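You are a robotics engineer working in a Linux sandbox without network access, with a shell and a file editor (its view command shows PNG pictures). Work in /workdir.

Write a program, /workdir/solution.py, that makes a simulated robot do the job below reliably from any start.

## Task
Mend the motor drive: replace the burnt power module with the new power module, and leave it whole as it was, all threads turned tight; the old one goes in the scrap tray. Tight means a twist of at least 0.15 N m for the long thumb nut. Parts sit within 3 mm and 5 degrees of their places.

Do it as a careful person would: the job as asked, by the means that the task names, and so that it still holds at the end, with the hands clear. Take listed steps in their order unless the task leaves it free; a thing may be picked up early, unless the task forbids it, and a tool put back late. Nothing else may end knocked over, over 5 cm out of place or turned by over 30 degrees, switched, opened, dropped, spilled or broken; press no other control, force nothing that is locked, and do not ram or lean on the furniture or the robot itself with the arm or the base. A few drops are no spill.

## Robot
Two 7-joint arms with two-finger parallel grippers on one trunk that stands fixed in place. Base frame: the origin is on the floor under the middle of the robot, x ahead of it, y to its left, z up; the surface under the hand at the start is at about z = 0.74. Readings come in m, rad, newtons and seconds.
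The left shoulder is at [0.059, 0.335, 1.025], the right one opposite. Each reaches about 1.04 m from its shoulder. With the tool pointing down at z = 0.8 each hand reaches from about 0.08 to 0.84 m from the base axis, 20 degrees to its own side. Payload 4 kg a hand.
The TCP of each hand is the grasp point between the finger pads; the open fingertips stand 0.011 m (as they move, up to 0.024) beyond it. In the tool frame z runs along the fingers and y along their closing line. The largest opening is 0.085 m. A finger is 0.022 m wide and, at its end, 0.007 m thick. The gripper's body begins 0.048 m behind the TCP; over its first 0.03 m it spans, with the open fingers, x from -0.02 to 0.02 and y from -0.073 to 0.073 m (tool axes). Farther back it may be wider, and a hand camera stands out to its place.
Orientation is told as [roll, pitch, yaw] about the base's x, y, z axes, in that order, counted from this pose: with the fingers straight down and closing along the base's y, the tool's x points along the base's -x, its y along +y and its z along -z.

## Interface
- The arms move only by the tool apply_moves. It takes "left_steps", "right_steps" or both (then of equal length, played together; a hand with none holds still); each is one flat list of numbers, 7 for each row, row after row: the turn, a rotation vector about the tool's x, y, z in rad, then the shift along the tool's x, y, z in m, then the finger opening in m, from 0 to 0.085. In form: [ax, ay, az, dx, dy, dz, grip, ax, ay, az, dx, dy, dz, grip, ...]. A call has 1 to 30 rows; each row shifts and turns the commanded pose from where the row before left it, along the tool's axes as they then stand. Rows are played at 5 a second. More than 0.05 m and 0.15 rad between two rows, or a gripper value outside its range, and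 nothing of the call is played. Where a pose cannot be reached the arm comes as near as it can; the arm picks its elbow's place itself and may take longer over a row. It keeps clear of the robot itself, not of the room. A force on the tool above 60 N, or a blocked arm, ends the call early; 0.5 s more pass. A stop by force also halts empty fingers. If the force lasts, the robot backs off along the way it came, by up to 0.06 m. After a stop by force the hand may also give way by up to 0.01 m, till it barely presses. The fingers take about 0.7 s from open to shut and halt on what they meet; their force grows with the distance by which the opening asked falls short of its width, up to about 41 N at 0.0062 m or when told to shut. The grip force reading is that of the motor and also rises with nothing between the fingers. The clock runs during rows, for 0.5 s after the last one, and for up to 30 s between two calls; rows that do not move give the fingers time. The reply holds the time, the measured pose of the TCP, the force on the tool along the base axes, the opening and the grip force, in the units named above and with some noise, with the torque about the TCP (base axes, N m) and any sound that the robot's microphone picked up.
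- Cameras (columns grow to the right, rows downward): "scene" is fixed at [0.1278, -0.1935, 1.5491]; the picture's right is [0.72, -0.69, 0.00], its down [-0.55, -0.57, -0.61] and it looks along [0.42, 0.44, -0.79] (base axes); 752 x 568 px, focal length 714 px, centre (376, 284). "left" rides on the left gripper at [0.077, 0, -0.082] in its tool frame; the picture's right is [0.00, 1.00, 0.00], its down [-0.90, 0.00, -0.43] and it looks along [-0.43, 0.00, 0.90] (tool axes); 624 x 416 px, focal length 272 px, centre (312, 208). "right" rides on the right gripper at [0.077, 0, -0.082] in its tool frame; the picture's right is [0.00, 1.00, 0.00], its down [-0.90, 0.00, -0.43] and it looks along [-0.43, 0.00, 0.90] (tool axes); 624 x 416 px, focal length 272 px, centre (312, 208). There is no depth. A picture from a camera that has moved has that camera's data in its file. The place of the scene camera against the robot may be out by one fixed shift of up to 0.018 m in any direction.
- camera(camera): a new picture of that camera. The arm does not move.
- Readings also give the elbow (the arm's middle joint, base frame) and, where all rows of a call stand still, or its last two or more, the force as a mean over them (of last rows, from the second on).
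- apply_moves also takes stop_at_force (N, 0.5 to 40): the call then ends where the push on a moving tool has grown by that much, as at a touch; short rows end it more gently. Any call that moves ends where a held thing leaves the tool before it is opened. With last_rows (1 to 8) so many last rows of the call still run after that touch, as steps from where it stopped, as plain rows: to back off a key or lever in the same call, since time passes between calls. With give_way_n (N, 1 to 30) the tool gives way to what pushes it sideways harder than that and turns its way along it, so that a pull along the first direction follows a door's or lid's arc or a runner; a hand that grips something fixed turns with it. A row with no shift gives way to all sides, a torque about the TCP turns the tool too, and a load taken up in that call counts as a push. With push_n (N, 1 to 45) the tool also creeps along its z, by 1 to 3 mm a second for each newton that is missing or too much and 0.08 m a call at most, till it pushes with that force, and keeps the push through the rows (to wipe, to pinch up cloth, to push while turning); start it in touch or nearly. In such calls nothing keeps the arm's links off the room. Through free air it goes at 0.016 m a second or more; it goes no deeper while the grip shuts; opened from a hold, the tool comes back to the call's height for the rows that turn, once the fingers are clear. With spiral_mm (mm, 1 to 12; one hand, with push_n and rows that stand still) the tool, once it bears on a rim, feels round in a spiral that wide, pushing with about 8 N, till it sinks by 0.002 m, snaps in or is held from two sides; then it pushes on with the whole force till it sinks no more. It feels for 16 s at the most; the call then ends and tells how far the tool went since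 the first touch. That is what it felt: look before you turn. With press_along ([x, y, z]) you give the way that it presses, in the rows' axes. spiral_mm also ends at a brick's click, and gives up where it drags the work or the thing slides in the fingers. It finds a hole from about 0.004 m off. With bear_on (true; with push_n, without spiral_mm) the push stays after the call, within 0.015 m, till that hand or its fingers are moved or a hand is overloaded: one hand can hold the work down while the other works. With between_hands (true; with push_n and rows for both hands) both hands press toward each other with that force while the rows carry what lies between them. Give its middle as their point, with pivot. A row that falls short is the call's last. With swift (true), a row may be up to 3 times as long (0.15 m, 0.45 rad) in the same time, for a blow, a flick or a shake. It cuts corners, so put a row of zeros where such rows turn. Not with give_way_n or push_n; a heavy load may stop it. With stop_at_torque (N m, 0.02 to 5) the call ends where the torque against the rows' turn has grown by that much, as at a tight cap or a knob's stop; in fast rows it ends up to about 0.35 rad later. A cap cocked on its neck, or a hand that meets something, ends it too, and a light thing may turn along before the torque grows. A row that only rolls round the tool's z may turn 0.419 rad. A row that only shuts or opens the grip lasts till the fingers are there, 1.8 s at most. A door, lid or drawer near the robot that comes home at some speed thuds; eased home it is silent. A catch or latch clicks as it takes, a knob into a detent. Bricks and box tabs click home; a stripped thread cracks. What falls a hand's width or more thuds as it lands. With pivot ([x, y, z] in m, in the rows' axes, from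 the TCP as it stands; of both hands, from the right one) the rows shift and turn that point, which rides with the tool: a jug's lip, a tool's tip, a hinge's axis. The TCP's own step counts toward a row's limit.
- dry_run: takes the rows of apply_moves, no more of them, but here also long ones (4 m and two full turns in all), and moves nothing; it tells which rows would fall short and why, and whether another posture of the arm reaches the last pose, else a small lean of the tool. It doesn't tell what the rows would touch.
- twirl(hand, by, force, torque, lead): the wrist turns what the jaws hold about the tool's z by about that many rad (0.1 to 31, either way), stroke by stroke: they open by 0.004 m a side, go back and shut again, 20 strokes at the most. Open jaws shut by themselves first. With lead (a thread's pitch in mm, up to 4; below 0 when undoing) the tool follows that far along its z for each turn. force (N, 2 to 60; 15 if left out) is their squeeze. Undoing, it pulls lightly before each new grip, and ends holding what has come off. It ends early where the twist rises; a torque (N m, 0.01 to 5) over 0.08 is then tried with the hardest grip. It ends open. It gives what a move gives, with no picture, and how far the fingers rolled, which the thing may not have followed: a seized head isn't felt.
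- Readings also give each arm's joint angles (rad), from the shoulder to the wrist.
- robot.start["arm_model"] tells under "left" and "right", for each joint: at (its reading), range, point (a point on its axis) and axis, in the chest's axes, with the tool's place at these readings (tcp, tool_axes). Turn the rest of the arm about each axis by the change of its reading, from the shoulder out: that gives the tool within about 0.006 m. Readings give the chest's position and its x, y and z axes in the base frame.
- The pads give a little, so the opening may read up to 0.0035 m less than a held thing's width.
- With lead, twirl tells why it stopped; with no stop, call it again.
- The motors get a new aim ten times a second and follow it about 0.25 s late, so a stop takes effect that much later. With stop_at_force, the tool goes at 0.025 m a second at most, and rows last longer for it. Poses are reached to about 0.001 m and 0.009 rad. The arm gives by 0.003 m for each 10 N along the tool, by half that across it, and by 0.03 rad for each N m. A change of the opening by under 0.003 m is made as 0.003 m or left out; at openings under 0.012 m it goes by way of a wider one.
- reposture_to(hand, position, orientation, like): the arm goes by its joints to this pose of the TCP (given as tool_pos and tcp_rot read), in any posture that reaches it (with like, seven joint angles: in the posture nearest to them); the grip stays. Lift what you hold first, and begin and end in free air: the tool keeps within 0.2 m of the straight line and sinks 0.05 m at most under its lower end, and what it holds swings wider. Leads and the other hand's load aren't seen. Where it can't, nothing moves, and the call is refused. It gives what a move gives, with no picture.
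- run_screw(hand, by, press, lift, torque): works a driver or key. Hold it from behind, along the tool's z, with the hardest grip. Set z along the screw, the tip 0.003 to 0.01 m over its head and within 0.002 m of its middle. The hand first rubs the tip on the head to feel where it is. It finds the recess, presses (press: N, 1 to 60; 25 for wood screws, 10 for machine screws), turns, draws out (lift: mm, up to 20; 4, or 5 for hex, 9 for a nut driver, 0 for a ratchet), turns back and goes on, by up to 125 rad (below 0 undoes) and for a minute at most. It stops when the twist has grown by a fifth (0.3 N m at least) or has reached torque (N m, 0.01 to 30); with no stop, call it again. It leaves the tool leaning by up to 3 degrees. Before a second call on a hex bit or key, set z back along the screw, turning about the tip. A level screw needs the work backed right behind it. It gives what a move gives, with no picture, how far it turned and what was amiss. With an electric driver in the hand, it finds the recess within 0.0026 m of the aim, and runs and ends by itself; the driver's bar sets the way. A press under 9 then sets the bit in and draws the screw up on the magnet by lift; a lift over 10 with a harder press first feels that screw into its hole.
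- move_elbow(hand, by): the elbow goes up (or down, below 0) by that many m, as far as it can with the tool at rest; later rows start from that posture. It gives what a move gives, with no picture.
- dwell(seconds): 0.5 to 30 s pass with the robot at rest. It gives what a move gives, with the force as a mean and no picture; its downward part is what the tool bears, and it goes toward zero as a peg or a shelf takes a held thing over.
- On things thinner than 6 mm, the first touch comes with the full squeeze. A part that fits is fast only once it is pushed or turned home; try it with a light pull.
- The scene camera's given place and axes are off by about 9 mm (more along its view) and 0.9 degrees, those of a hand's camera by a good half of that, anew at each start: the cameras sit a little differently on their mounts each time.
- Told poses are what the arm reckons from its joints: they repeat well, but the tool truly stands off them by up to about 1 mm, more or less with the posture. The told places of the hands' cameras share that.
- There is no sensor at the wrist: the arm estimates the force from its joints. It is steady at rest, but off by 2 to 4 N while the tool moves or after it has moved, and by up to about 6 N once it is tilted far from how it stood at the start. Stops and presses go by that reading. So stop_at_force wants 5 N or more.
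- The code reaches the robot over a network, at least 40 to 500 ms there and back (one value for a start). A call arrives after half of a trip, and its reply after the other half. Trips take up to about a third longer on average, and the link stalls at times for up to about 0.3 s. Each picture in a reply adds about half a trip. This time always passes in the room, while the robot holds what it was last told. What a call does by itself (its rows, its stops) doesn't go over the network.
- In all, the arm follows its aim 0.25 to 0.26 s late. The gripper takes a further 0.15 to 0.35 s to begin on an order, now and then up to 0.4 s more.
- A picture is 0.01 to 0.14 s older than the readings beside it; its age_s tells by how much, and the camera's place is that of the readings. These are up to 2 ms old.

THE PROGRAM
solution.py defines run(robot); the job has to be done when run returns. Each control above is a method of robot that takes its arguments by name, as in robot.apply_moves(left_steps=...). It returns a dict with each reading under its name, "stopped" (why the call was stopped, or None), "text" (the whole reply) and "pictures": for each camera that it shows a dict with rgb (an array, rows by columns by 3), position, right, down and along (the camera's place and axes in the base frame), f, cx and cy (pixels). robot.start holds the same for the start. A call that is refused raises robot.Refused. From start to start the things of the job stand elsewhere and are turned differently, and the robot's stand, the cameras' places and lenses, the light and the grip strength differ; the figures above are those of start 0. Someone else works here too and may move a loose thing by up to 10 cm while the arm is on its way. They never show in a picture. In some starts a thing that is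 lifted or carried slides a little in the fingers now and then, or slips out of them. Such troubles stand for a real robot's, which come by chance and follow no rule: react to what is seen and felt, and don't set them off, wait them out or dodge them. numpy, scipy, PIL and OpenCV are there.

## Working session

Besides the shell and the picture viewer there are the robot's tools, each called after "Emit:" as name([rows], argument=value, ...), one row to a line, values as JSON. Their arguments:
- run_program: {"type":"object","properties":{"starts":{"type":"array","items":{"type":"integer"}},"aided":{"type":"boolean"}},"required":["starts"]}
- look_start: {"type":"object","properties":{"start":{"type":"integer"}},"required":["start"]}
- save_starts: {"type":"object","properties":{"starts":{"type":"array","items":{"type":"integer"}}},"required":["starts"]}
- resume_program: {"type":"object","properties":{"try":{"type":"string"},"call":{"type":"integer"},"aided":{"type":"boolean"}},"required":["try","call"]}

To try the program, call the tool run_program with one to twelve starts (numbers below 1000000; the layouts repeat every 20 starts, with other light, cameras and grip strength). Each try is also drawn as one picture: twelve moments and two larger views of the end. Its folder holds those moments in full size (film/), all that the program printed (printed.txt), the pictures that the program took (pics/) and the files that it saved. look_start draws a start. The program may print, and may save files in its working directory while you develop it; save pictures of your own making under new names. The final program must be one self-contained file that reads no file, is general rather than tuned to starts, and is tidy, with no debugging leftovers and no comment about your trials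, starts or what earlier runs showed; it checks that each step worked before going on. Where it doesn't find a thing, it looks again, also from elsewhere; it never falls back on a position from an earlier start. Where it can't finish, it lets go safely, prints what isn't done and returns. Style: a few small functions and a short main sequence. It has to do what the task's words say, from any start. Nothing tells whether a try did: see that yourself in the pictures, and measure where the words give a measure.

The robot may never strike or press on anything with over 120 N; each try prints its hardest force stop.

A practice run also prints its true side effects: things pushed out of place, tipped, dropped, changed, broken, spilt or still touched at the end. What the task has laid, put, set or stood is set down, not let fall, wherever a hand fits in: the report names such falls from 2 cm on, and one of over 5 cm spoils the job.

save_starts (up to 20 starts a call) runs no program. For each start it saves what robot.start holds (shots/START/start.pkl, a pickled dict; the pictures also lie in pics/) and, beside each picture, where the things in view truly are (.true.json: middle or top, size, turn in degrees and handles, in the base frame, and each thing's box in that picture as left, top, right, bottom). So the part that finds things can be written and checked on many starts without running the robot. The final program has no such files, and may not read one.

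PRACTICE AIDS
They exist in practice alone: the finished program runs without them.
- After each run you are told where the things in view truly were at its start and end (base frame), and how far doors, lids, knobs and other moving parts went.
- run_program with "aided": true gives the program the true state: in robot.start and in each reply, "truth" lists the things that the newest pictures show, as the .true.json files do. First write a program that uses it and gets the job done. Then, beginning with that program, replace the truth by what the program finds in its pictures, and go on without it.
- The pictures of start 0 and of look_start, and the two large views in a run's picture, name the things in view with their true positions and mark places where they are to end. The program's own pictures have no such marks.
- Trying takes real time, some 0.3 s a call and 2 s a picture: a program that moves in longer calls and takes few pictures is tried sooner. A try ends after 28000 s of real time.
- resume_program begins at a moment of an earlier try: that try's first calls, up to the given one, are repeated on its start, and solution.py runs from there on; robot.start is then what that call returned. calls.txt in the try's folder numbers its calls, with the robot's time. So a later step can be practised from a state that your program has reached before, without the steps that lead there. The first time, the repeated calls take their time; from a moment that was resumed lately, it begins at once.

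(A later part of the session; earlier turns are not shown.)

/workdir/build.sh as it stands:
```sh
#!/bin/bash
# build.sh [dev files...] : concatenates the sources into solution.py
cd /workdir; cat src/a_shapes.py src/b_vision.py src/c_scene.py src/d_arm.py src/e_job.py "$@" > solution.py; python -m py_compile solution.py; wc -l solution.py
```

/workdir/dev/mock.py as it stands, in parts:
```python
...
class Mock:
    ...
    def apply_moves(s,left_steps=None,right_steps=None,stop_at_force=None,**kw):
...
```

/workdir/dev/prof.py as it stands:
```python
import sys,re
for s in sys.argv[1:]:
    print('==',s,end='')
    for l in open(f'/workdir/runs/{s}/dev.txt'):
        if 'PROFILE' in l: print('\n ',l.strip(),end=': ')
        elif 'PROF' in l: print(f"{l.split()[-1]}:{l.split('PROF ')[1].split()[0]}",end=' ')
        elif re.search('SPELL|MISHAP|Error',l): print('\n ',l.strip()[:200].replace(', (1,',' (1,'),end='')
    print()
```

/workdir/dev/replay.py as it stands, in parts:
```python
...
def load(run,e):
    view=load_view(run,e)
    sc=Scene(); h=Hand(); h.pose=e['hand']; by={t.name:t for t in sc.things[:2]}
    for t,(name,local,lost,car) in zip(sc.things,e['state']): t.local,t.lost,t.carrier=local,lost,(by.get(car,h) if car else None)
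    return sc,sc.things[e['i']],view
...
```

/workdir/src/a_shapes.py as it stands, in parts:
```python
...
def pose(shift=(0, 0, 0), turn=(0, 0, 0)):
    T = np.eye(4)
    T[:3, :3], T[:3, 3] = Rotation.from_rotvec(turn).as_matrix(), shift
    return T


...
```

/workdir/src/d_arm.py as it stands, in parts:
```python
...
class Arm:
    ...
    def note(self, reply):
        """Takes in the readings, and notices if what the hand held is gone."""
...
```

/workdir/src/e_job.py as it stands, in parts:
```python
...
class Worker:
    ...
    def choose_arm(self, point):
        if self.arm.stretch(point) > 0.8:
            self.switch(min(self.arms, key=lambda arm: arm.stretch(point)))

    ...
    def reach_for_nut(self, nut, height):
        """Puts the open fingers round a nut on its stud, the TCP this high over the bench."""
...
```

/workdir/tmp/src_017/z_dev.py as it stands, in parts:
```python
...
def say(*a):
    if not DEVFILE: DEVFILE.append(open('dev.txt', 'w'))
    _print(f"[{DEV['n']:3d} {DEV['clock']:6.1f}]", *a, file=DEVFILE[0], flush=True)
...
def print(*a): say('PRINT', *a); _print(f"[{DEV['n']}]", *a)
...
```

```bash
cd /workdir; for s in 72 73 76 77 78 81 85 91; do grep -h "EXP\|PUSHED" runs/021_start$s/dev.txt | cut -c1-420; python dev/prof.py 021_start$s | cut -c1-260; done
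```

```text
[140  671.1] EXP new module pushed
[182  726.2] PUSHED new power module 10 [0.4996, 0.1216, 0.7817] [-1.7, -0.4, 9.4] _force: 0.2 / right_joint angles: [-0.478, 0.246, -0.098, 1.731, 0.024, 1.166, -0.01] / right_elbow: [0.1479, -0.3822, 1.4328] / left joints allow a turn about the tool's z of: [2.618, -5.236] / chest position: [-0.0002, -0.0002, 1.0248] / chest axes: [[1.0, 0.0, 0.0002], [0.0, 1.0, 0.0], [-0.0002, 0.0, 1.0]]
[184  729.3] PUSHED new power module 30 [0.4996, 0.1214, 0.7816] [-5.4, 2.1, 28.3] _force: 0.0 / right_joint angles: [-0.478, 0.246, -0.098, 1.731, 0.024, 1.166, -0.01] / right_elbow: [0.1479, -0.3822, 1.4328] / left joints allow a turn about the tool's z of: [2.618, -5.236] / chest position: [-0.0005, -0.0002, 1.0248] / chest axes: [[1.0, 0.0, 0.0006], [0.0, 1.0, 0.0], [-0.0006, 0.0, 1.0]]
== 021_start72
  [248  869.2] SPELL 1 16  TOTAL 848 nuts [(1, (62, 0.799))] cooler [(0.788, 0)] drv -103.0
  [252  942.8] SPELL 1 16  TOTAL 1749 nuts [(1, (243, 0.797))] cooler [(0.788, 0)] drv -103.0
  [256  975.1] SPELL 1 5.3  TOTAL 2049 nuts [(1, (183, 0.797))] cooler [(0.788, 0)] drv -103.0
  [260 1007.6] SPELL 1 5  TOTAL 2336 nuts [(1, (110, 0.796))] cooler [(0.788, 2)] drv -103.0
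[133  654.9] EXP new, on to the end
== 021_start73
  [167  691.6] MISHAP the new power module slipped out of the fingers
  [260  860.5] SPELL 1 16  TOTAL 903 nuts [(1, (175, 0.799))] cooler [(0.788, 0)] drv -88.0
  [264  921.8] SPELL 1 16  TOTAL 1683 nuts [(1, (235, 0.798))] cooler [(0.788, 0)] drv -88.0
  [268  964.2] SPELL 1 6.4  TOTAL 2050 nuts [(1, (242, 0.797))] cooler [(0.788, 0)] drv -88.0
  [272  987.9] SPELL 1 6  TOTAL 2393 nuts [(1, (225, 0.796))] cooler [(0.788, 2)] drv -88.0
  [276 1020.7] SPELL 1 6  TOTAL 2737 nuts [(1, (209, 0.795))] cooler [(0.789, 5)] drv -88.0
  [280 1053.2] SPELL 1 6  TOTAL 3081 nuts [(1, (193, 0.794))] cooler [(0.792, 10)] drv -88.0
[132  636.2] EXP burnt untouched, cooler back, one nut
== 021_start76
  [191  758.0] SPELL 1 16  TOTAL 851 nuts [(1, (136, 0.799))] cooler [(0.788, 0)] drv -59.0
  [195  818.6] SPELL 1 16  TOTAL 1562 nuts [(1, (127, 0.798))] cooler [(0.788, 0)] drv -59.0
  [199  863.9] SPELL 1 8.5  TOTAL 2052 nuts [(1, (257, 0.797))] cooler [(0.788, 0)] drv -59.0
  [203  890.5] SPELL 1 5 the twist at the wri TOTAL 2158 nuts [(1, (3, 0.796))] cooler [(0.788, 0)] drv -61.0
[140  697.4] EXP burnt out and back
== 021_start77
  [245  903.2] SPELL 1 16  TOTAL 852 nuts [(1, (49, 0.799))] cooler [(0.788, 0)] drv -114.0
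  [249  978.5] SPELL 1 16  TOTAL 1766 nuts [(1, (243, 0.797))] cooler [(0.788, 0)] drv -114.0
  [253 1011.5] SPELL 1 5.0  TOTAL 2050 nuts [(1, (167, 0.797))] cooler [(0.788, 0)] drv -114.0
  [257 1039.4] SPELL 1 5 the twist at the wri TOTAL 2160 nuts [(1, (277, 0.796))] cooler [(0.788, 0)] drv -114.0
[140  689.3] EXP cooler pushed
[312  952.2] PUSHED cooler 10 [0.5861, -0.0127, 0.7999] [-2.4, -0.2, 8.5] per_force: 0.0 / right_joint angles: [-0.492, 0.248, -0.122, 1.73, 0.037, 1.168, -0.023] / right_elbow: [0.1479, -0.383, 1.4332] / left joints allow a turn about the tool's z of: [4.538, -2.443] / chest position: [-0.0003, 0.0001, 1.025] / chest axes: [[1.0, 0.0, 0.0002], [0.0, 1.0, 0.0], [-0.0002, 0.0, 1.0]]
[314  954.9] PUSHED cooler 30 [0.5867, -0.0131, 0.7995] [-9.4, 4.7, 28.9] e: 0.0 / right_joint angles: [-0.492, 0.248, -0.122, 1.73, 0.037, 1.168, -0.023] / right_elbow: [0.1479, -0.383, 1.4332] / left joints allow a turn about the tool's z of: [4.538, -2.443] / chest position: [-0.0006, 0.0001, 1.0248] / chest axes: [[1.0, 0.0, 0.0007], [0.0, 1.0, -0.0001], [-0.0007, 0.0001, 1.0]]
== 021_start78
  [153  706.7] MISHAP the burnt power module slipped out of the fingers
  [354 1060.0] SPELL 1 16  TOTAL 919 nuts [(1, (26, 0.799))] cooler [(0.788, 0)] drv -155.0
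  [358 1122.5] SPELL 1 16  TOTAL 1701 nuts [(1, (88, 0.798))] cooler [(0.788, 0)] drv -155.0
  [362 1155.8] SPELL 1 6.1  TOTAL 2050 nuts [(1, (77, 0.797))] cooler [(0.788, 0)] drv -155.0
  [366 1186.8] SPELL 1 5  TOTAL 2336 nuts [(1, (3, 0.796))] cooler [(0.788, 1)] drv -155.0
[134  685.6] EXP even
== 021_start81
  [267  911.0] SPELL 0 16  TOTAL 900 nuts [(0, (178, 0.799)) (1, (2, 0.801))] cooler [(0.788, 0)] drv -141.0
  [271  973.9] SPELL 0 16  TOTAL 1618 nuts [(0, (176, 0.798)) (1, (1, 0.801))] cooler [(0.788, 0)] drv -142.0
  [275 1020.9] SPELL 0 8.4  TOTAL 2100 nuts [(0, (298, 0.797)) (1, (1, 0.801))] cooler [(0.788, 0)] drv -142.0
  [286 1098.2] SPELL 1 16  TOTAL 915 nuts [(0, (298, 0.797)) (1, (197, 0.799))] cooler [(0.788, 0)] drv -142.0
  [290 1159.8] SPELL 1 16  TOTAL 1644 nuts [(0, (298, 0.797)) (1, (206, 0.798))] cooler [(0.788, 0)] drv -142.0
  [294 1205.8] SPELL 1 8.0  TOTAL 2100 nuts [(0, (298, 0.797)) (1, (302, 0.797))] cooler [(0.788, 0)] drv -142.0
  [305 1226.8] SPELL 0 1.4  TOTAL 2176 nuts [(0, (14, 0.796)) (1, (302, 0.797))] cooler [(0.788, 0)] drv -142.0
  [316 1255.9] SPELL 1 3 the twist at the wri TOTAL 2191 nuts [(0, (14, 0.796)) (1, (33, 0.796))] cooler [(0.788, 0)] drv -142.0
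  [327 1280.3] SPELL 0 3 the twist at the wri TOTAL 2200 nuts [(0, (38, 0.796)) (1, (33, 0.796))] cooler [(0.788, 0)] drv -142.0
  [338 1302.9] SPELL 1 3 the twist at the wri TOTAL 2193 nuts [(0, (38, 0.796)) (1, (35, 0.796))] cooler [(0.788, 0)] drv -142.0
  [349 1325.3] SPELL 0 3 the twist at the wri TOTAL 2202 nuts [(0, (40, 0.796)) (1, (35, 0.796))] cooler [(0.788, 0)] drv -142.0
  [349 1325.3] PROFILE 0 1: 2202:0.07 2202:0.01 2210:0.12 2218:0.38 2226:0.36 
  [395 1367.7] PROFILE 1 1: 2192:-0.10 2198:0.20 2206:0.30 2214:0.43 
  [436 1406.5] PROFILE 0 -1: 2223:-0.21 2214:-0.29 2206:-0.22 2197:-0.14 2188:-0.09 
  [482 1447.9] PROFILE 1 -1: 2215:0.04 2210:-0.25 2201:-0.24 2191:-0.15 2182:-0.17 
[140  655.4] EXP new, no cooler
== 021_start85
  [224  818.8] SPELL 1 16  TOTAL 916 nuts [(1, (128, 0.799))] cooler [(0.754, 0)] drv -114.0
  [228  891.4] SPELL 1 16  TOTAL 1833 nuts [(1, (325, 0.797))] cooler [(0.754, 0)] drv -114.0
  [232  921.5] SPELL 1 3.8  TOTAL 2049 nuts [(1, (181, 0.797))] cooler [(0.754, 0)] drv -115.0
  [236  939.4] SPELL 1 5 the twist at the wri TOTAL 2160 nuts [(1, (292, 0.796))] cooler [(0.754, 0)] drv -118.0
[139  706.4] EXP no module, no cooler
== 021_start91
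  [193  844.5] SPELL 1 16  TOTAL 889 nuts [(1, (181, 0.799))] cooler [(0.754, 0)] drv -95.0
  [197  918.1] SPELL 1 16  TOTAL 1787 nuts [(1, (359, 0.797))] cooler [(0.754, 0)] drv -97.0
  [201  950.4] SPELL 1 4.6  TOTAL 2049 nuts [(1, (261, 0.797))] cooler [(0.754, 0)] drv -97.0
  [205  977.4] SPELL 1 5 the twist at the wri TOTAL 2159 nuts [(1, (11, 0.796))] cooler [(0.754, 0)] drv -103.0
```

```bash
cd /workdir && python - <<'E'
import json,glob
best=[]
for f in glob.glob('shots/*/pics/*.true.json'):
    for t in json.load(open(f))['things']:
        if 'leaflet' in t['name'] and 'box' in t:
            b=t['box']; best.append(((b[2]-b[0])*(b[3]-b[1]),f,b,t['size']))
for b in sorted(best)[::-1][:6]: print(b)
import pickle
best=[]
for f in glob.glob('runs/018_*/log.pkl'):
    for e in pickle.load(open(f,'rb')):
        for t in e['truth']:
            if 'leaflet' in t['name'] and 'box' in t:
                b=t['box']; best.append(((b[2]-b[0])*(b[3]-b[1]),f,e['n'],b))
for b in sorted(best)[::-1][:8]: print(b)
E
ls runs/018_start81/pics | head -8; ls tmp | head -80
```

```text
(111960, 'shots/4/pics/000_scene.true.json', [441, 0, 752, 360], [0.42, 0.193, 0.265])
(89872, 'shots/11/pics/000_scene.true.json', [413, 0, 687, 328], [0.42, 0.193, 0.265])
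(86900, 'shots/2/pics/000_scene.true.json', [446, 99, 721, 415], [0.42, 0.193, 0.265])
(68326, 'shots/9/pics/000_scene.true.json', [415, 71, 669, 340], [0.42, 0.193, 0.265])
(47550, 'shots/4/pics/000_left.true.json', [60, 266, 377, 416], [0.42, 0.193, 0.265])
(47550, 'shots/11/pics/000_left.true.json', [52, 266, 369, 416], [0.42, 0.193, 0.265])
000_left.json
000_left.png
000_right.json
000_right.png
000_scene.json
000_scene.png
006_right.json
006_right.png
a.png
a.txt
all_right.png
all_scene.png
b.png
b.txt
ba1.pkl
bench1.txt
cases.pkl
colours.pkl
lay.py
mA.txt
mB.txt
mock
mockA.out
mockB.out
r.png
r0.png
scen.py
scene_0.png
scene_12.png
scene_16.png
scene_4.png
scene_8.png
solution_bench.py
src_016
src_017
t20.pkl
true_poses.pkl
```

```bash
cd /workdir && python - <<'E'
from PIL import Image
a=Image.open('shots/2/pics/000_scene.png').crop((440,90,730,420)); a=a.resize((a.width*4,a.height*4),Image.LANCZOS).rotate(40,expand=True); a.save('tmp/a.png'); print(a.size)
E
```

```text
(1738, 1758)
```

View /workdir/tmp/a.png

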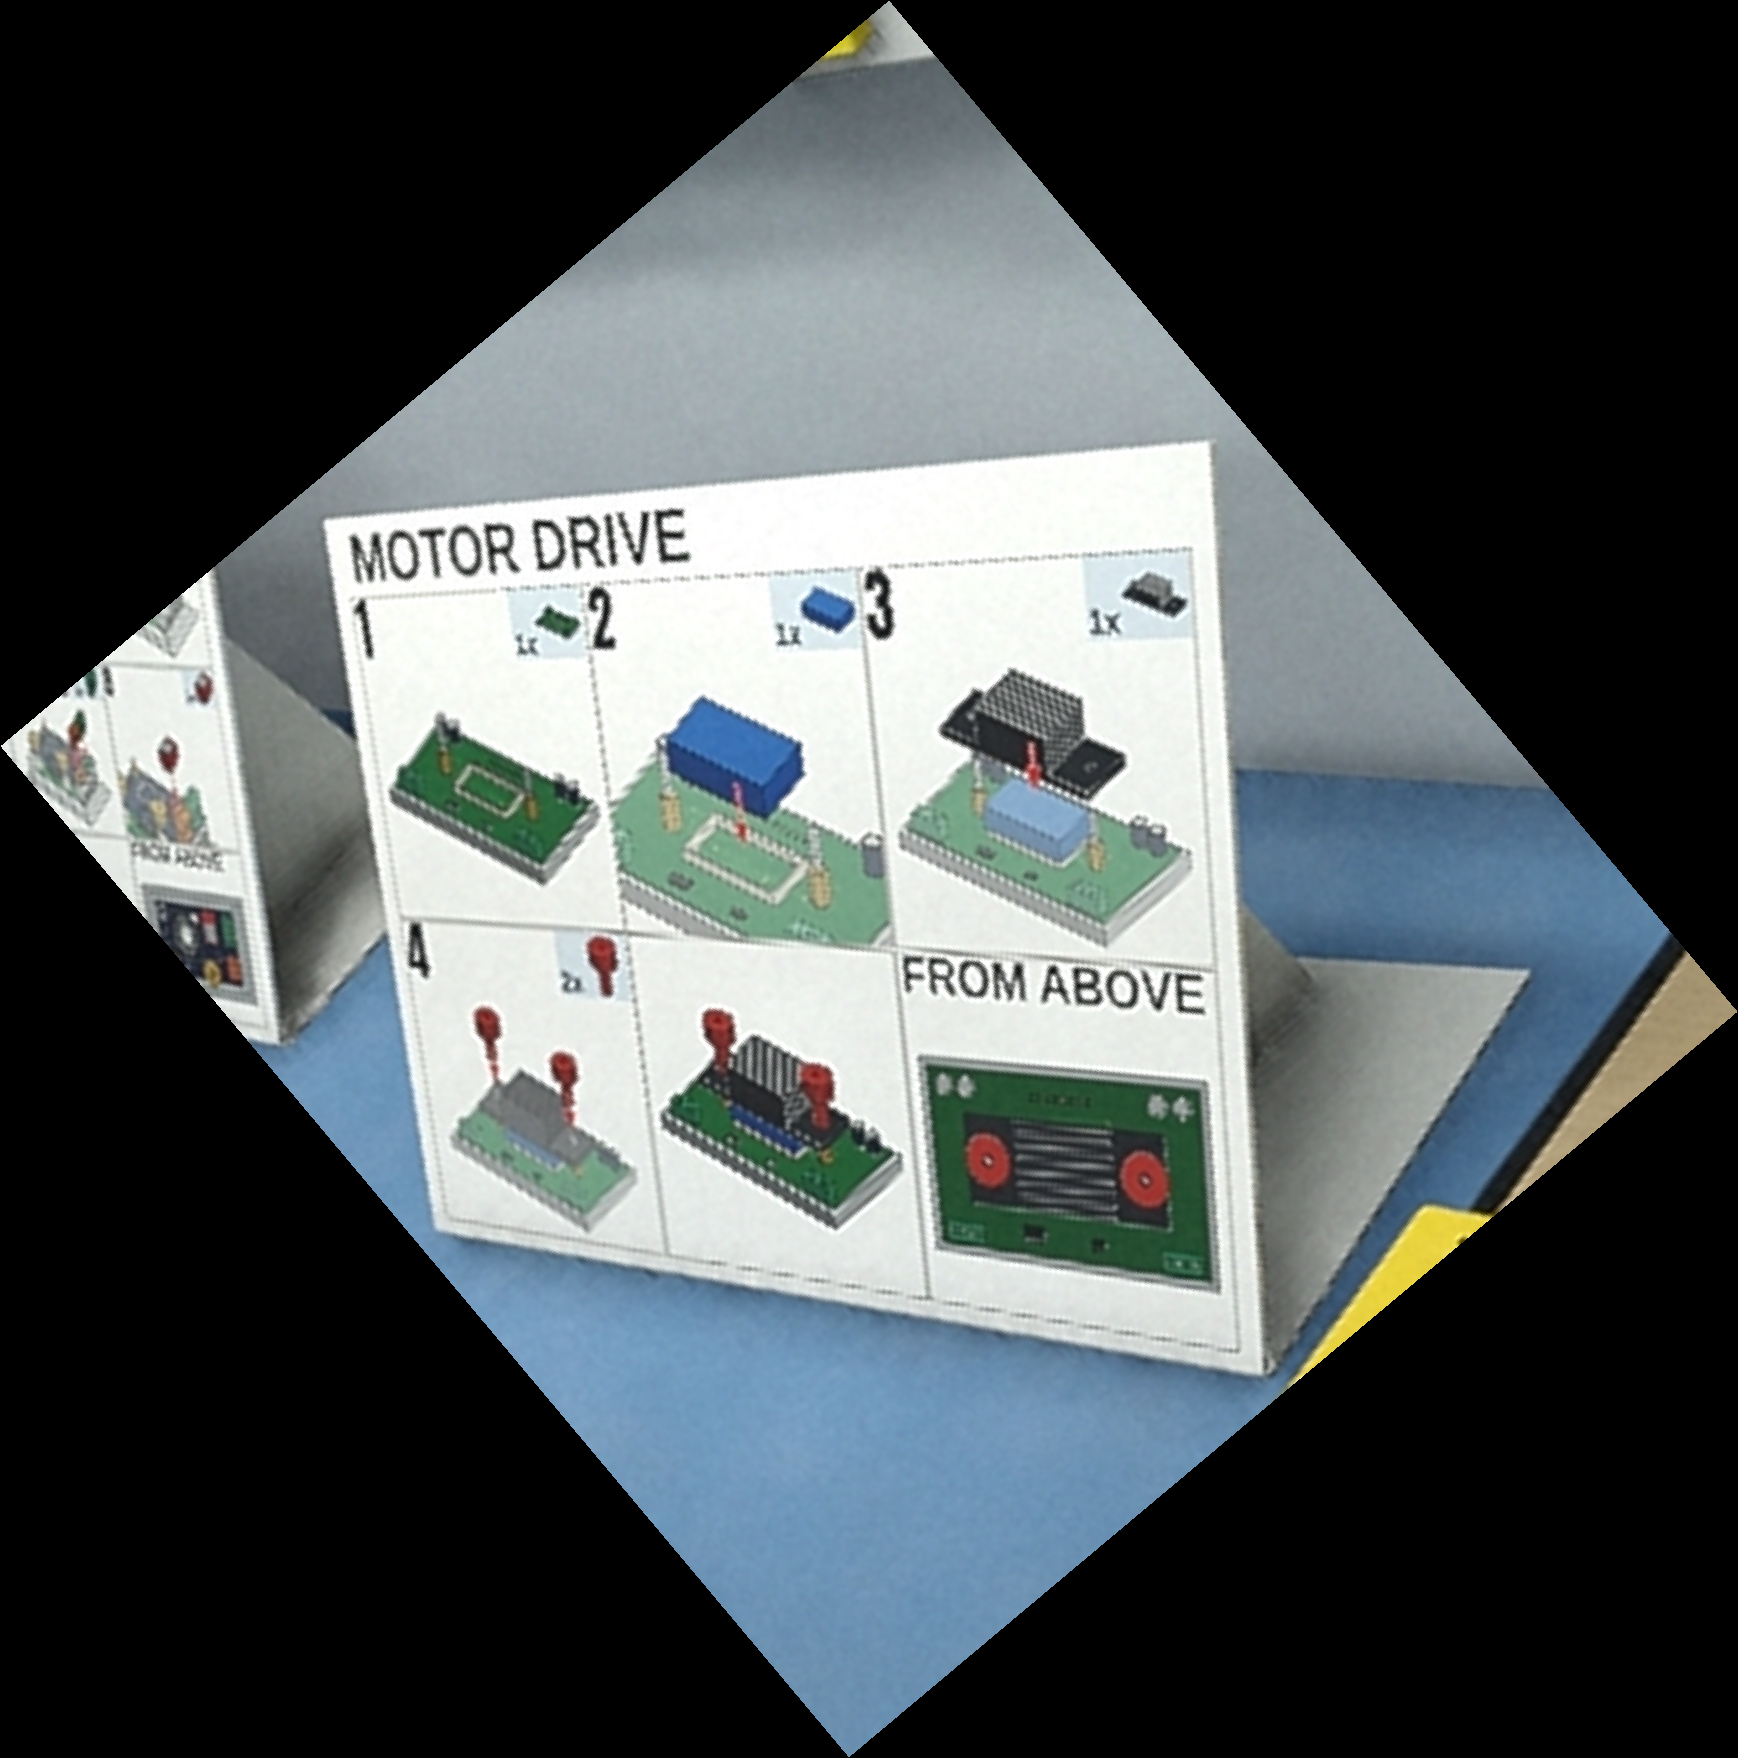

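```bash
cd /workdir
for s in 72 73 74 75 76 77 78 79 81 85 89 91; do echo "== $s"; grep " push \|TWIST" runs/018_start$s/dev.txt | awk '{ if ($0 ~ /TWIST/) print "  ->", $NF; else {for(i=1;i<=NF;i++){ if($i=="Tz") t=$(i+1); if($i=="w") {w=$(i+1); g=$(i+2)} }; if (g>5) printf "%.2f(%.1f,%d) ", t, w*1000, g; else printf "i%.2f ", t} }'; done
```

```text
== 72
i0.06 i0.01 i-0.03 i0.00 0.13(24.0,28) -0.01(23.5,29) 0.20(23.2,28) 0.31(23.2,28)   -> True
i-0.01 i-0.07 i-0.11 i0.02 0.05(24.5,28) 0.02(24.5,28) 0.17(24.5,29) 0.20(24.5,29) 0.18(24.5,28) 0.20(24.5,28) 0.15(24.5,28) 0.13(24.5,28) 0.15(24.5,29) 0.18(24.5,28) 0.26(24.5,28)   -> True
i-0.06 i-0.10 i-0.04 i0.09 0.03(24.5,28) -0.17(24.0,29) -0.07(23.5,28) 0.21(23.2,28) 0.61(23.5,28)   -> True
== 73
i0.02 i0.26 i0.13 i0.10 0.25(24.3,31) 0.42(24.3,32)   -> True
i0.12 i0.16 i0.16 i0.01 0.13(24.3,31) 0.09(24.0,31) -0.13(23.7,31) 0.26(23.2,31) 0.29(23.2,32) 0.16(23.2,31) 0.23(23.2,32) 0.30(23.2,31) 0.34(23.2,31) 0.32(23.2,32) 0.03(23.2,32) 0.06(23.2,32)   -> False
i0.18 i0.26 i-0.03 i-0.05 0.09(24.8,31) 0.30(24.8,31) 0.20(24.8,32) 0.09(24.3,32) -0.12(24.0,31) -0.18(23.7,32) 0.35(23.2,31) 0.62(23.2,31)   -> True
i0.18 i0.12 i0.10 i-0.02 0.38(23.7,31)   -> True
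== 74
i0.13 i0.09 i0.04 i-0.03 0.13(24.4,31) 0.21(24.4,30) 0.28(24.4,30) 0.30(24.4,31) 0.29(24.4,30) 0.34(24.8,31)   -> True
i-0.25 i-0.26 i-0.09 i-0.04 0.08(24.8,31) 0.08(24.8,30) 0.00(24.4,30) -0.06(23.9,30) -0.17(23.7,30) 0.08(23.2,30) 0.43(23.7,30)   -> True
i-0.05 i0.03 i0.12 i0.05 -0.05(23.7,30) 0.15(23.2,30) 0.48(23.7,30)   -> True
== 75
i0.03 i0.00 i0.10 i-0.01 0.26(23.1,34) 0.17(23.1,33) 0.21(23.1,34) 0.28(23.1,34) 0.25(23.1,33) 0.40(23.5,33)   -> True
i-0.03 i-0.03 i-0.08 i0.07 0.15(24.9,33) 0.07(24.9,34) 0.03(24.9,33) -0.08(24.4,33) 0.06(24.0,33) -0.07(23.5,33) 0.29(23.1,33)   -> True
i-0.01 i0.02 i0.02 i0.06 0.07(24.9,34) 0.01(24.9,33) 0.09(24.4,34) -0.10(23.5,33) 0.05(23.1,34) 0.41(23.5,33)   -> True
== 76
i0.00 i0.14 i-0.07 i-0.11 0.16(23.6,33) 0.11(23.6,34) 0.04(23.6,33) 0.20(23.6,33) 0.20(23.6,34) 0.24(23.6,33) 0.38(23.6,33)   -> True
i-0.02 i-0.12 i-0.02 i-0.04 0.15(23.6,33) 0.03(23.6,33) 0.20(23.6,33) 0.17(23.6,34) 0.14(23.6,33) 0.29(23.6,33)   -> True
i0.06 i-0.03 i-0.12 i-0.07 0.08(24.8,34) 0.01(24.8,33) 0.01(24.4,34) -0.14(24.0,33) -0.27(23.6,33) 0.02(23.2,33) 0.31(23.6,33)   -> True
== 77
i0.07 i0.01 i0.06 i0.03 0.14(24.3,35) 0.08(24.0,34) -0.03(23.7,35) 0.22(23.0,34) 0.21(23.0,34) 0.28(23.0,35) 0.26(23.0,35) 0.28(23.0,35) 0.33(23.0,34)   -> True
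i-0.07 i-0.06 i-0.04 i-0.08 0.03(25.0,34) -0.01(24.3,34) -0.08(24.0,34) -0.05(23.7,34) 0.21(23.0,34) 0.19(23.0,34) 0.23(23.0,34)   -> True
i-0.01 i0.07 i0.12 i0.10 0.39(25.0,34)   -> True
== 78
i-0.03 i-0.11 i-0.02 i-0.14 0.12(24.3,44) 0.17(24.3,44) 0.16(24.3,44) 0.32(24.3,45)   -> True
i-0.08 i-0.06 i-0.04 i-0.10 0.12(23.2,44) 0.09(23.2,45) 0.01(23.2,44) 0.11(23.2,45) 0.11(23.2,44) 0.04(23.2,44) 0.25(23.2,44)   -> True
i-0.22 i-0.07 i-0.06 i-0.16 -0.08(23.2,44) 0.17(23.2,45)   -> True
== 79
i-0.15 i-0.08 i-0.15 i-0.24 -0.06(24.7,44) -0.10(24.5,44) -0.12(24.0,44) -0.11(23.3,44) 0.08(23.3,44) 0.26(23.3,45)   -> True
i0.00 i0.09 i0.12 i0.00 -0.25(24.0,44) -0.26(23.5,44) 0.00(23.3,44) -0.03(23.3,44) -0.03(23.3,45) 0.09(23.3,44) -0.03(23.3,44) 0.07(23.3,44) 0.22(23.3,44) 0.12(23.3,45) 0.39(23.3,44)   -> True
i-0.03 i0.04 i0.14 i-0.12 0.14(24.7,44) 0.12(24.7,44) 0.08(24.5,44) -0.05(24.0,45) -0.18(23.5,44) 0.21(23.3,44) 0.72(23.5,44)   -> True
== 81
i-0.09 i-0.05 i-0.03 i-0.02 0.13(23.1,39) 0.29(23.1,39)   -> True
i-0.18 i-0.23 i-0.22 i-0.16 0.01(24.4,40) 0.13(24.4,39)   -> True
i-0.23 i-0.08 i-0.05 i-0.09 -0.10(23.7,40) 0.22(23.1,39)   -> True
== 85
i-0.03 i-0.05 i0.01 i-0.08 0.14(24.7,35) 0.06(24.7,35) 0.03(24.7,35) -0.07(24.7,35) -0.05(24.4,36) -0.09(23.9,36) -0.15(23.7,35) 0.14(23.1,35) 0.31(23.1,35)   -> True
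i-0.03 i-0.07 i0.01 i-0.07 0.09(23.1,36) 0.15(23.1,35) 0.13(23.1,35) 0.11(23.1,35) 0.22(23.1,35) 0.21(23.1,36) 0.18(23.1,36) 0.22(23.1,35) 0.18(23.1,35) 0.22(23.1,36) 0.30(23.1,35)   -> True
i-0.03 i0.01 i0.02 i-0.07 0.22(24.7,35) 0.27(24.7,35)   -> True
== 89
i-0.03 i-0.05 i0.04 i0.12 0.30(24.9,28) 0.17(24.9,29) 0.17(24.9,29) 0.01(24.9,28) 0.02(24.3,28) -0.04(24.0,28) 0.07(23.1,28) 0.23(23.1,28) 0.20(23.1,28) 0.31(23.1,28)   -> True
i0.00 i-0.02 i-0.01 i-0.03 0.12(24.9,29) 0.09(24.9,29) 0.18(24.3,28) 0.08(24.0,28) 0.12(23.1,28) 0.38(23.1,28)   -> True
i0.10 i0.05 i0.00 i0.04 0.37(24.3,28)   -> True
== 91
i0.14 i0.21 i0.23 i-0.02 0.15(24.8,35) 0.19(24.8,35) 0.41(24.8,36) 0.49(24.8,35)   -> True
i0.18 i0.14 i0.16 i0.10 0.20(23.2,35) 0.16(23.2,35) 0.19(23.2,35) 0.24(23.2,36) 0.37(23.2,35) 0.27(23.2,35) 0.08(23.2,35) 0.32(23.2,35) 0.35(23.2,35) 0.25(23.2,36) 0.40(23.2,35) 0.28(23.2,36)   -> False
i0.08 i-0.14 i-0.23 i0.02 0.05(24.4,35) -0.08(24.0,35) -0.03(23.6,35) 0.22(23.2,35)   -> True
i0.10 i0.06 i0.14 i0.00 0.58(23.6,35)   -> True
```

```bash
cd /workdir && cat > src/v_static.py <<'E'

def work(w):
    sc = w.scene; nut = sc.nuts[0]; w.choose_arm(nut.pose[:3, 3]); arm = w.arm; S = arm.side
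    def call(row, n=1, **o):
        r = arm.note(arm.robot.apply_moves(**{S + '_steps': [0, 0, row, 0, 0, 0, arm.opening] * n}, **o)); return r[S + '_torque'][2]
    def dwell(): return arm.note(arm.robot.dwell(seconds=0.5))[S + '_torque'][2]
    w.reach_for_nut(nut, 0.0905); opening = arm.opening
    say('IDLE', ' '.join(f'{call(-0.07):.2f}' for _ in range(12)), '|', ' '.join(f'{call(0.07):.2f}' for _ in range(24)), '|', ' '.join(f'{call(-0.07):.2f}' for _ in range(12)))
    say('STILL', ' '.join(f'{call(0):.2f}' for _ in range(5)), '|', ' '.join(f'{dwell():.2f}' for _ in range(5)), '|', ' '.join(f'{call(0.01):.2f}' for _ in range(8)))
    def trial(by, **o):
        t0 = call(0); arm.opening = 0; t1 = call(0); t2 = call(by, **o); wd = arm.width; t3 = dwell(); arm.opening = opening; t4 = call(0); t5 = dwell(); call(-by / 2)
        say('TRIAL', by, o, f'open {t0:.2f} shut {t1:.2f} rolled {t2:.2f} dwell {t3:.2f} opened {t4:.2f} dwell {t5:.2f}  diff {t3 - t5:.2f} w {wd}')
    for _ in range(4): trial(0.12, push_n=8)
    for _ in range(4): trial(-0.14, push_n=8)
    for _ in range(4): trial(-0.14)
    for _ in range(4): trial(-0.14, push_n=8)
    for _ in range(4): trial(0.14, push_n=8)
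E
./build.sh src/z_dev.py src/v_static.py
```

```text
1259 solution.py
```

Emit:
run_program(starts=[73,81])

```text
start 73: the program ran to its end; ended at 299 s after 249 calls; force stops 0; side effects: none; picture: runs/022_start73/film.png
truly, at the start (base frame, m): motor drive base middle [0.539, -0.026, 0.764], turned -88.0 degrees; new power module middle [0.457, -0.189, 0.749], turned -89.0 degrees; module cooler middle [0.539, -0.026, 0.788], turned -88.0 degrees; long thumb nut middle [0.537, 0.018, 0.796], turned -88.0 degrees; long thumb nut middle [0.54, -0.07, 0.796], turned -88.0 degrees; burnt power module middle [0.539, -0.026, 0.764], turned -88.0 degrees; scrap top [0.356, 0.033, 0.744], turned 97.0 degrees; scrap tray middle [0.356, 0.033, 0.754], turned 97.0 degrees; yellow patch plug middle [0.523, -0.388, 0.746], turned -90.0 degrees; yellow patch lead middle [0.414, -0.412, 0.743]; yellow patch plug middle [0.523, -0.436, 0.746], turned -90.0 degrees; red patch plug middle [0.523, -0.492, 0.746], turned -90.0 degrees; radio module middle [0.48, 0.375, 0.749], turned -90.0 degrees; clip-in fan middle [0.55, 0.365, 0.749], turned -90.0 degrees; motor drive leaflet middle [0.815, 0.081, 0.873], turned -93.0 degrees; red patch lead middle [0.414, -0.516, 0.743]
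truly, at the end (base frame, m): motor drive base middle [0.54, -0.027, 0.764], turned -81.0 degrees; new power module middle [0.457, -0.189, 0.749], turned -89.0 degrees; module cooler middle [0.54, -0.027, 0.788], turned -80.0 degrees; long thumb nut middle [0.533, 0.017, 0.797], turned -56.0 degrees; long thumb nut middle [0.547, -0.07, 0.796], turned -81.0 degrees; scrap top [0.356, 0.033, 0.744], turned 97.0 degrees; four-pole plug middle [0.475, 0.435, 0.751], turned -90.0 degrees; red patch lead middle [0.414, -0.516, 0.743]; yellow patch lead middle [0.414, -0.412, 0.743]; red patch plug middle [0.523, -0.492, 0.746], turned -90.0 degrees; yellow patch plug middle [0.523, -0.436, 0.746], turned -90.0 degrees; red patch plug middle [0.523, -0.54, 0.746], turned -90.0 degrees; radio module middle [0.48, 0.375, 0.749], turned -90.0 degrees; three-pole plug middle [0.54, 0.435, 0.751], turned -90.0 degrees; yellow patch plug middle [0.523, -0.388, 0.746], turned -90.0 degrees; stub antenna middle [0.595, 0.457, 0.772], turned 90.0 degrees
[249] Not done: scrap the burnt module.
[249] Not done: put in the new module.
[249] Not done: put back the cooler and tighten its nuts.

start 81: the program ran to its end; ended at 343 s after 250 calls; force stops 0; side effects: none; picture: runs/022_start81/film.png
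truly, at the start (base frame, m): motor drive base middle [0.643, -0.081, 0.764], turned -142.0 degrees; new power module middle [0.498, -0.183, 0.749], turned -85.0 degrees; module cooler middle [0.643, -0.081, 0.788], turned -142.0 degrees; long thumb nut middle [0.677, -0.054, 0.796], turned -142.0 degrees; long thumb nut middle [0.608, -0.109, 0.796], turned -142.0 degrees; burnt power module middle [0.643, -0.081, 0.764], turned -142.0 degrees; scrap top [0.383, 0.062, 0.744], turned 166.0 degrees; scrap tray middle [0.383, 0.062, 0.754], turned 166.0 degrees; radio module middle [0.53, 0.375, 0.749], turned -90.0 degrees; clip-in fan middle [0.6, 0.365, 0.749], turned -90.0 degrees; yellow patch plug middle [0.573, -0.388, 0.746], turned -90.0 degrees; yellow patch lead middle [0.464, -0.412, 0.743]; yellow patch plug middle [0.573, -0.436, 0.746], turned -90.0 degrees; four-pole plug middle [0.525, 0.435, 0.751], turned -90.0 degrees; three-pole plug middle [0.59, 0.435, 0.751], turned -90.0 degrees; motor drive leaflet middle [0.857, -0.042, 0.873], turned -93.0 degrees
truly, at the end (base frame, m): motor drive base middle [0.642, -0.08, 0.764], turned -138.0 degrees; new power module middle [0.498, -0.183, 0.749], turned -85.0 degrees; module cooler middle [0.641, -0.08, 0.788], turned -138.0 degrees; long thumb nut middle [0.674, -0.05, 0.797], turned -110.0 degrees; long thumb nut middle [0.609, -0.109, 0.796], turned -138.0 degrees; scrap top [0.383, 0.062, 0.744], turned 166.0 degrees; red patch lead middle [0.464, -0.516, 0.743]; yellow patch lead middle [0.464, -0.412, 0.743]; red patch plug middle [0.573, -0.492, 0.746], turned -90.0 degrees; yellow patch plug middle [0.573, -0.436, 0.746], turned -90.0 degrees; node chassis middle [0.55, 0.56, 0.761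], turned -90.0 degrees; red patch plug middle [0.573, -0.54, 0.746], turned -90.0 degrees; three-pole plug middle [0.59, 0.435, 0.751], turned -90.0 degrees; yellow patch plug middle [0.573, -0.388, 0.746], turned -90.0 degrees; stub antenna middle [0.645, 0.457, 0.772], turned 90.0 degrees; clip-in fan middle [0.6, 0.365, 0.749], turned -90.0 degrees
[250] Not done: scrap the burnt module.
[250] Not done: put in the new module.
[250] Not done: put back the cooler and tighten its nuts.
```

```bash
cd /workdir; grep -h "IDLE\|STILL\|TRIAL\|Error" runs/022_start*/dev.txt
```

```text
[ 89  128.2] IDLE -0.14 -0.07 0.04 -0.05 0.04 -0.08 -0.03 0.06 -0.01 -0.13 0.06 -0.19 | -0.08 0.01 -0.06 -0.04 -0.06 0.02 -0.01 0.05 0.04 -0.04 0.00 -0.04 -0.02 -0.10 -0.14 -0.04 0.02 -0.04 0.02 0.01 -0.02 -0.09 0.01 0.01 | -0.01 0.00 0.01 0.02 0.12 0.03 -0.07 -0.08 -0.02 0.01 0.02 -0.08
[107  143.5] STILL -0.07 -0.08 -0.08 -0.08 -0.08 | -0.08 -0.08 -0.08 -0.08 -0.08 | -0.04 0.00 0.02 -0.01 0.01 0.03 -0.05 -0.05
[114  151.2] TRIAL 0.12 {'push_n': 8} open -0.05 shut -0.04 rolled -0.08 dwell -0.09 opened -0.12 dwell -0.12  diff 0.03 w 0.0243
[121  159.0] TRIAL 0.12 {'push_n': 8} open 0.10 shut 0.05 rolled 0.02 dwell -0.01 opened 0.04 dwell 0.04  diff -0.05 w 0.024
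[128  166.5] TRIAL 0.12 {'push_n': 8} open 0.05 shut 0.00 rolled -0.20 dwell -0.21 opened -0.07 dwell -0.08  diff -0.13 w 0.0237
[135  174.4] TRIAL 0.12 {'push_n': 8} open 0.00 shut -0.07 rolled 0.19 dwell 0.12 opened 0.00 dwell 0.02  diff 0.10 w 0.0232
[142  181.6] TRIAL -0.14 {'push_n': 8} open -0.19 shut -0.15 rolled -0.14 dwell -0.13 opened 0.07 dwell 0.07  diff -0.20 w 0.0237
[149  189.6] TRIAL -0.14 {'push_n': 8} open -0.08 shut -0.07 rolled -0.09 dwell -0.06 opened 0.05 dwell 0.05  diff -0.11 w 0.0232
[156  197.0] TRIAL -0.14 {'push_n': 8} open 0.14 shut 0.22 rolled -0.02 dwell 0.00 opened 0.06 dwell 0.06  diff -0.06 w 0.0232
[163  204.3] TRIAL -0.14 {'push_n': 8} open -0.05 shut 0.01 rolled -0.06 dwell -0.05 opened -0.03 dwell -0.03  diff -0.02 w 0.0232
[170  211.3] TRIAL -0.14 {} open 0.06 shut 0.05 rolled 0.01 dwell 0.02 opened -0.02 dwell -0.03  diff 0.05 w 0.0232
[177  218.3] TRIAL -0.14 {} open -0.06 shut 0.03 rolled -0.08 dwell -0.07 opened -0.09 dwell -0.09  diff 0.02 w 0.0232
[184  225.6] TRIAL -0.14 {} open 0.03 shut 0.06 rolled -0.09 dwell -0.08 opened -0.11 dwell -0.11  diff 0.03 w 0.0232
[191  232.9] TRIAL -0.14 {} open -0.15 shut -0.05 rolled -0.13 dwell -0.11 opened -0.07 dwell -0.09  diff -0.02 w 0.0232
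[198  240.1] TRIAL -0.14 {'push_n': 8} open -0.11 shut -0.01 rolled -0.06 dwell -0.06 opened 0.10 dwell 0.10  diff -0.16 w 0.0232
[205  247.5] TRIAL -0.14 {'push_n': 8} open 0.04 shut -0.02 rolled -0.14 dwell -0.12 opened -0.08 dwell -0.09  diff -0.03 w 0.0227
[212  255.8] TRIAL -0.14 {'push_n': 8} open 0.04 shut -0.01 rolled -0.48 dwell -0.39 opened -0.03 dwell -0.02  diff -0.37 w 0.0227
[219  263.6] TRIAL -0.14 {'push_n': 8} open -0.04 shut 0.05 rolled -0.36 dwell -0.31 opened -0.14 dwell -0.14  diff -0.17 w 0.0227
[226  271.6] TRIAL 0.14 {'push_n': 8} open -0.01 shut -0.15 rolled -0.09 dwell -0.10 opened -0.12 dwell -0.12  diff 0.02 w 0.0224
[233  279.5] TRIAL 0.14 {'push_n': 8} open -0.09 shut -0.12 rolled 0.13 dwell 0.09 opened 0.03 dwell 0.03  diff 0.06 w 0.0227
[240  287.1] TRIAL 0.14 {'push_n': 8} open -0.04 shut 0.05 rolled 0.04 dwell 0.01 opened -0.09 dwell -0.09  diff 0.10 w 0.0227
[247  295.0] TRIAL 0.14 {'push_n': 8} open -0.02 shut 0.08 rolled -0.02 dwell -0.05 opened -0.12 dwell -0.12  diff 0.07 w 0.0227
[ 90  148.9] IDLE -0.01 -0.09 0.05 -0.17 -0.13 -0.15 -0.06 -0.04 -0.10 -0.12 -0.06 -0.02 | -0.01 -0.08 -0.08 -0.11 -0.07 -0.05 -0.11 -0.02 -0.14 -0.06 -0.08 -0.04 -0.04 0.02 0.05 -0.09 -0.09 -0.09 -0.04 -0.09 -0.09 -0.11 -0.14 -0.08 | -0.16 -0.10 -0.11 -0.13 -0.08 -0.10 -0.11 -0.08 -0.17 -0.15 -0.26 -0.05
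[108  166.9] STILL -0.05 -0.04 -0.05 -0.05 -0.04 | -0.05 -0.05 -0.04 -0.04 -0.03 | -0.03 -0.05 -0.03 -0.06 -0.05 -0.03 -0.02 0.01
[115  175.0] TRIAL 0.12 {'push_n': 8} open 0.01 shut 0.01 rolled 0.10 dwell 0.04 opened -0.08 dwell -0.09  diff 0.13 w 0.0244
[122  183.3] TRIAL 0.12 {'push_n': 8} open -0.06 shut -0.12 rolled 0.02 dwell -0.01 opened 0.04 dwell 0.04  diff -0.05 w 0.0241
[129  191.7] TRIAL 0.12 {'push_n': 8} open 0.07 shut 0.00 rolled -0.14 dwell -0.18 opened -0.10 dwell -0.08  diff -0.10 w 0.0237
[136  199.9] TRIAL 0.12 {'push_n': 8} open -0.01 shut -0.07 rolled 0.19 dwell 0.16 opened -0.09 dwell -0.09  diff 0.25 w 0.0227
[143  207.9] TRIAL -0.14 {'push_n': 8} open -0.09 shut -0.17 rolled -0.33 dwell -0.33 opened -0.14 dwell -0.14  diff -0.19 w 0.0231
[150  216.3] TRIAL -0.14 {'push_n': 8} open -0.07 shut -0.06 rolled -0.08 dwell -0.07 opened 0.04 dwell 0.03  diff -0.10 w 0.0227
[157  224.8] TRIAL -0.14 {'push_n': 8} open -0.06 shut 0.08 rolled -0.16 dwell -0.12 opened -0.01 dwell -0.01  diff -0.11 w 0.0231
[164  233.5] TRIAL -0.14 {'push_n': 8} open -0.10 shut -0.11 rolled 0.05 dwell 0.08 opened 0.07 dwell 0.06  diff 0.02 w 0.0231
[171  241.2] TRIAL -0.14 {} open -0.03 shut 0.00 rolled -0.16 dwell -0.11 opened -0.07 dwell -0.07  diff -0.04 w 0.0231
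[178  249.5] TRIAL -0.14 {} open -0.03 shut 0.05 rolled -0.02 dwell 0.02 opened 0.03 dwell 0.03  diff -0.01 w 0.0231
[185  257.3] TRIAL -0.14 {} open -0.04 shut -0.05 rolled -0.07 dwell -0.05 opened -0.23 dwell -0.24  diff 0.19 w 0.0227
[192  265.2] TRIAL -0.14 {} open -0.08 shut -0.06 rolled -0.10 dwell -0.10 opened -0.06 dwell -0.07  diff -0.03 w 0.0227
[199  274.7] TRIAL -0.14 {'push_n': 8} open -0.10 shut -0.07 rolled -0.14 dwell -0.12 opened -0.18 dwell -0.19  diff 0.07 w 0.0227
[206  284.4] TRIAL -0.14 {'push_n': 8} open -0.14 shut -0.10 rolled -0.14 dwell -0.12 opened -0.23 dwell -0.23  diff 0.11 w 0.0227
[213  292.9] TRIAL -0.14 {'push_n': 8} open -0.02 shut -0.03 rolled -0.03 dwell -0.02 opened -0.03 dwell -0.03  diff 0.01 w 0.0224
[220  301.6] TRIAL -0.14 {'push_n': 8} open -0.04 shut -0.04 rolled -0.26 dwell -0.23 opened -0.16 dwell -0.16  diff -0.07 w 0.0227
[227  309.9] TRIAL 0.14 {'push_n': 8} open -0.08 shut -0.12 rolled -0.01 dwell -0.03 opened -0.09 dwell -0.09  diff 0.06 w 0.0227
[234  318.7] TRIAL 0.14 {'push_n': 8} open -0.08 shut 0.00 rolled -0.04 dwell -0.06 opened -0.08 dwell -0.08  diff 0.02 w 0.0227
[241  327.8] TRIAL 0.14 {'push_n': 8} open -0.31 shut -0.11 rolled 0.04 dwell 0.01 opened -0.01 dwell 0.00  diff 0.01 w 0.0227
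[248  336.9] TRIAL 0.14 {'push_n': 8} open -0.16 shut -0.09 rolled -0.06 dwell -0.07 opened -0.06 dwell -0.07  diff 0.00 w 0.0227
```

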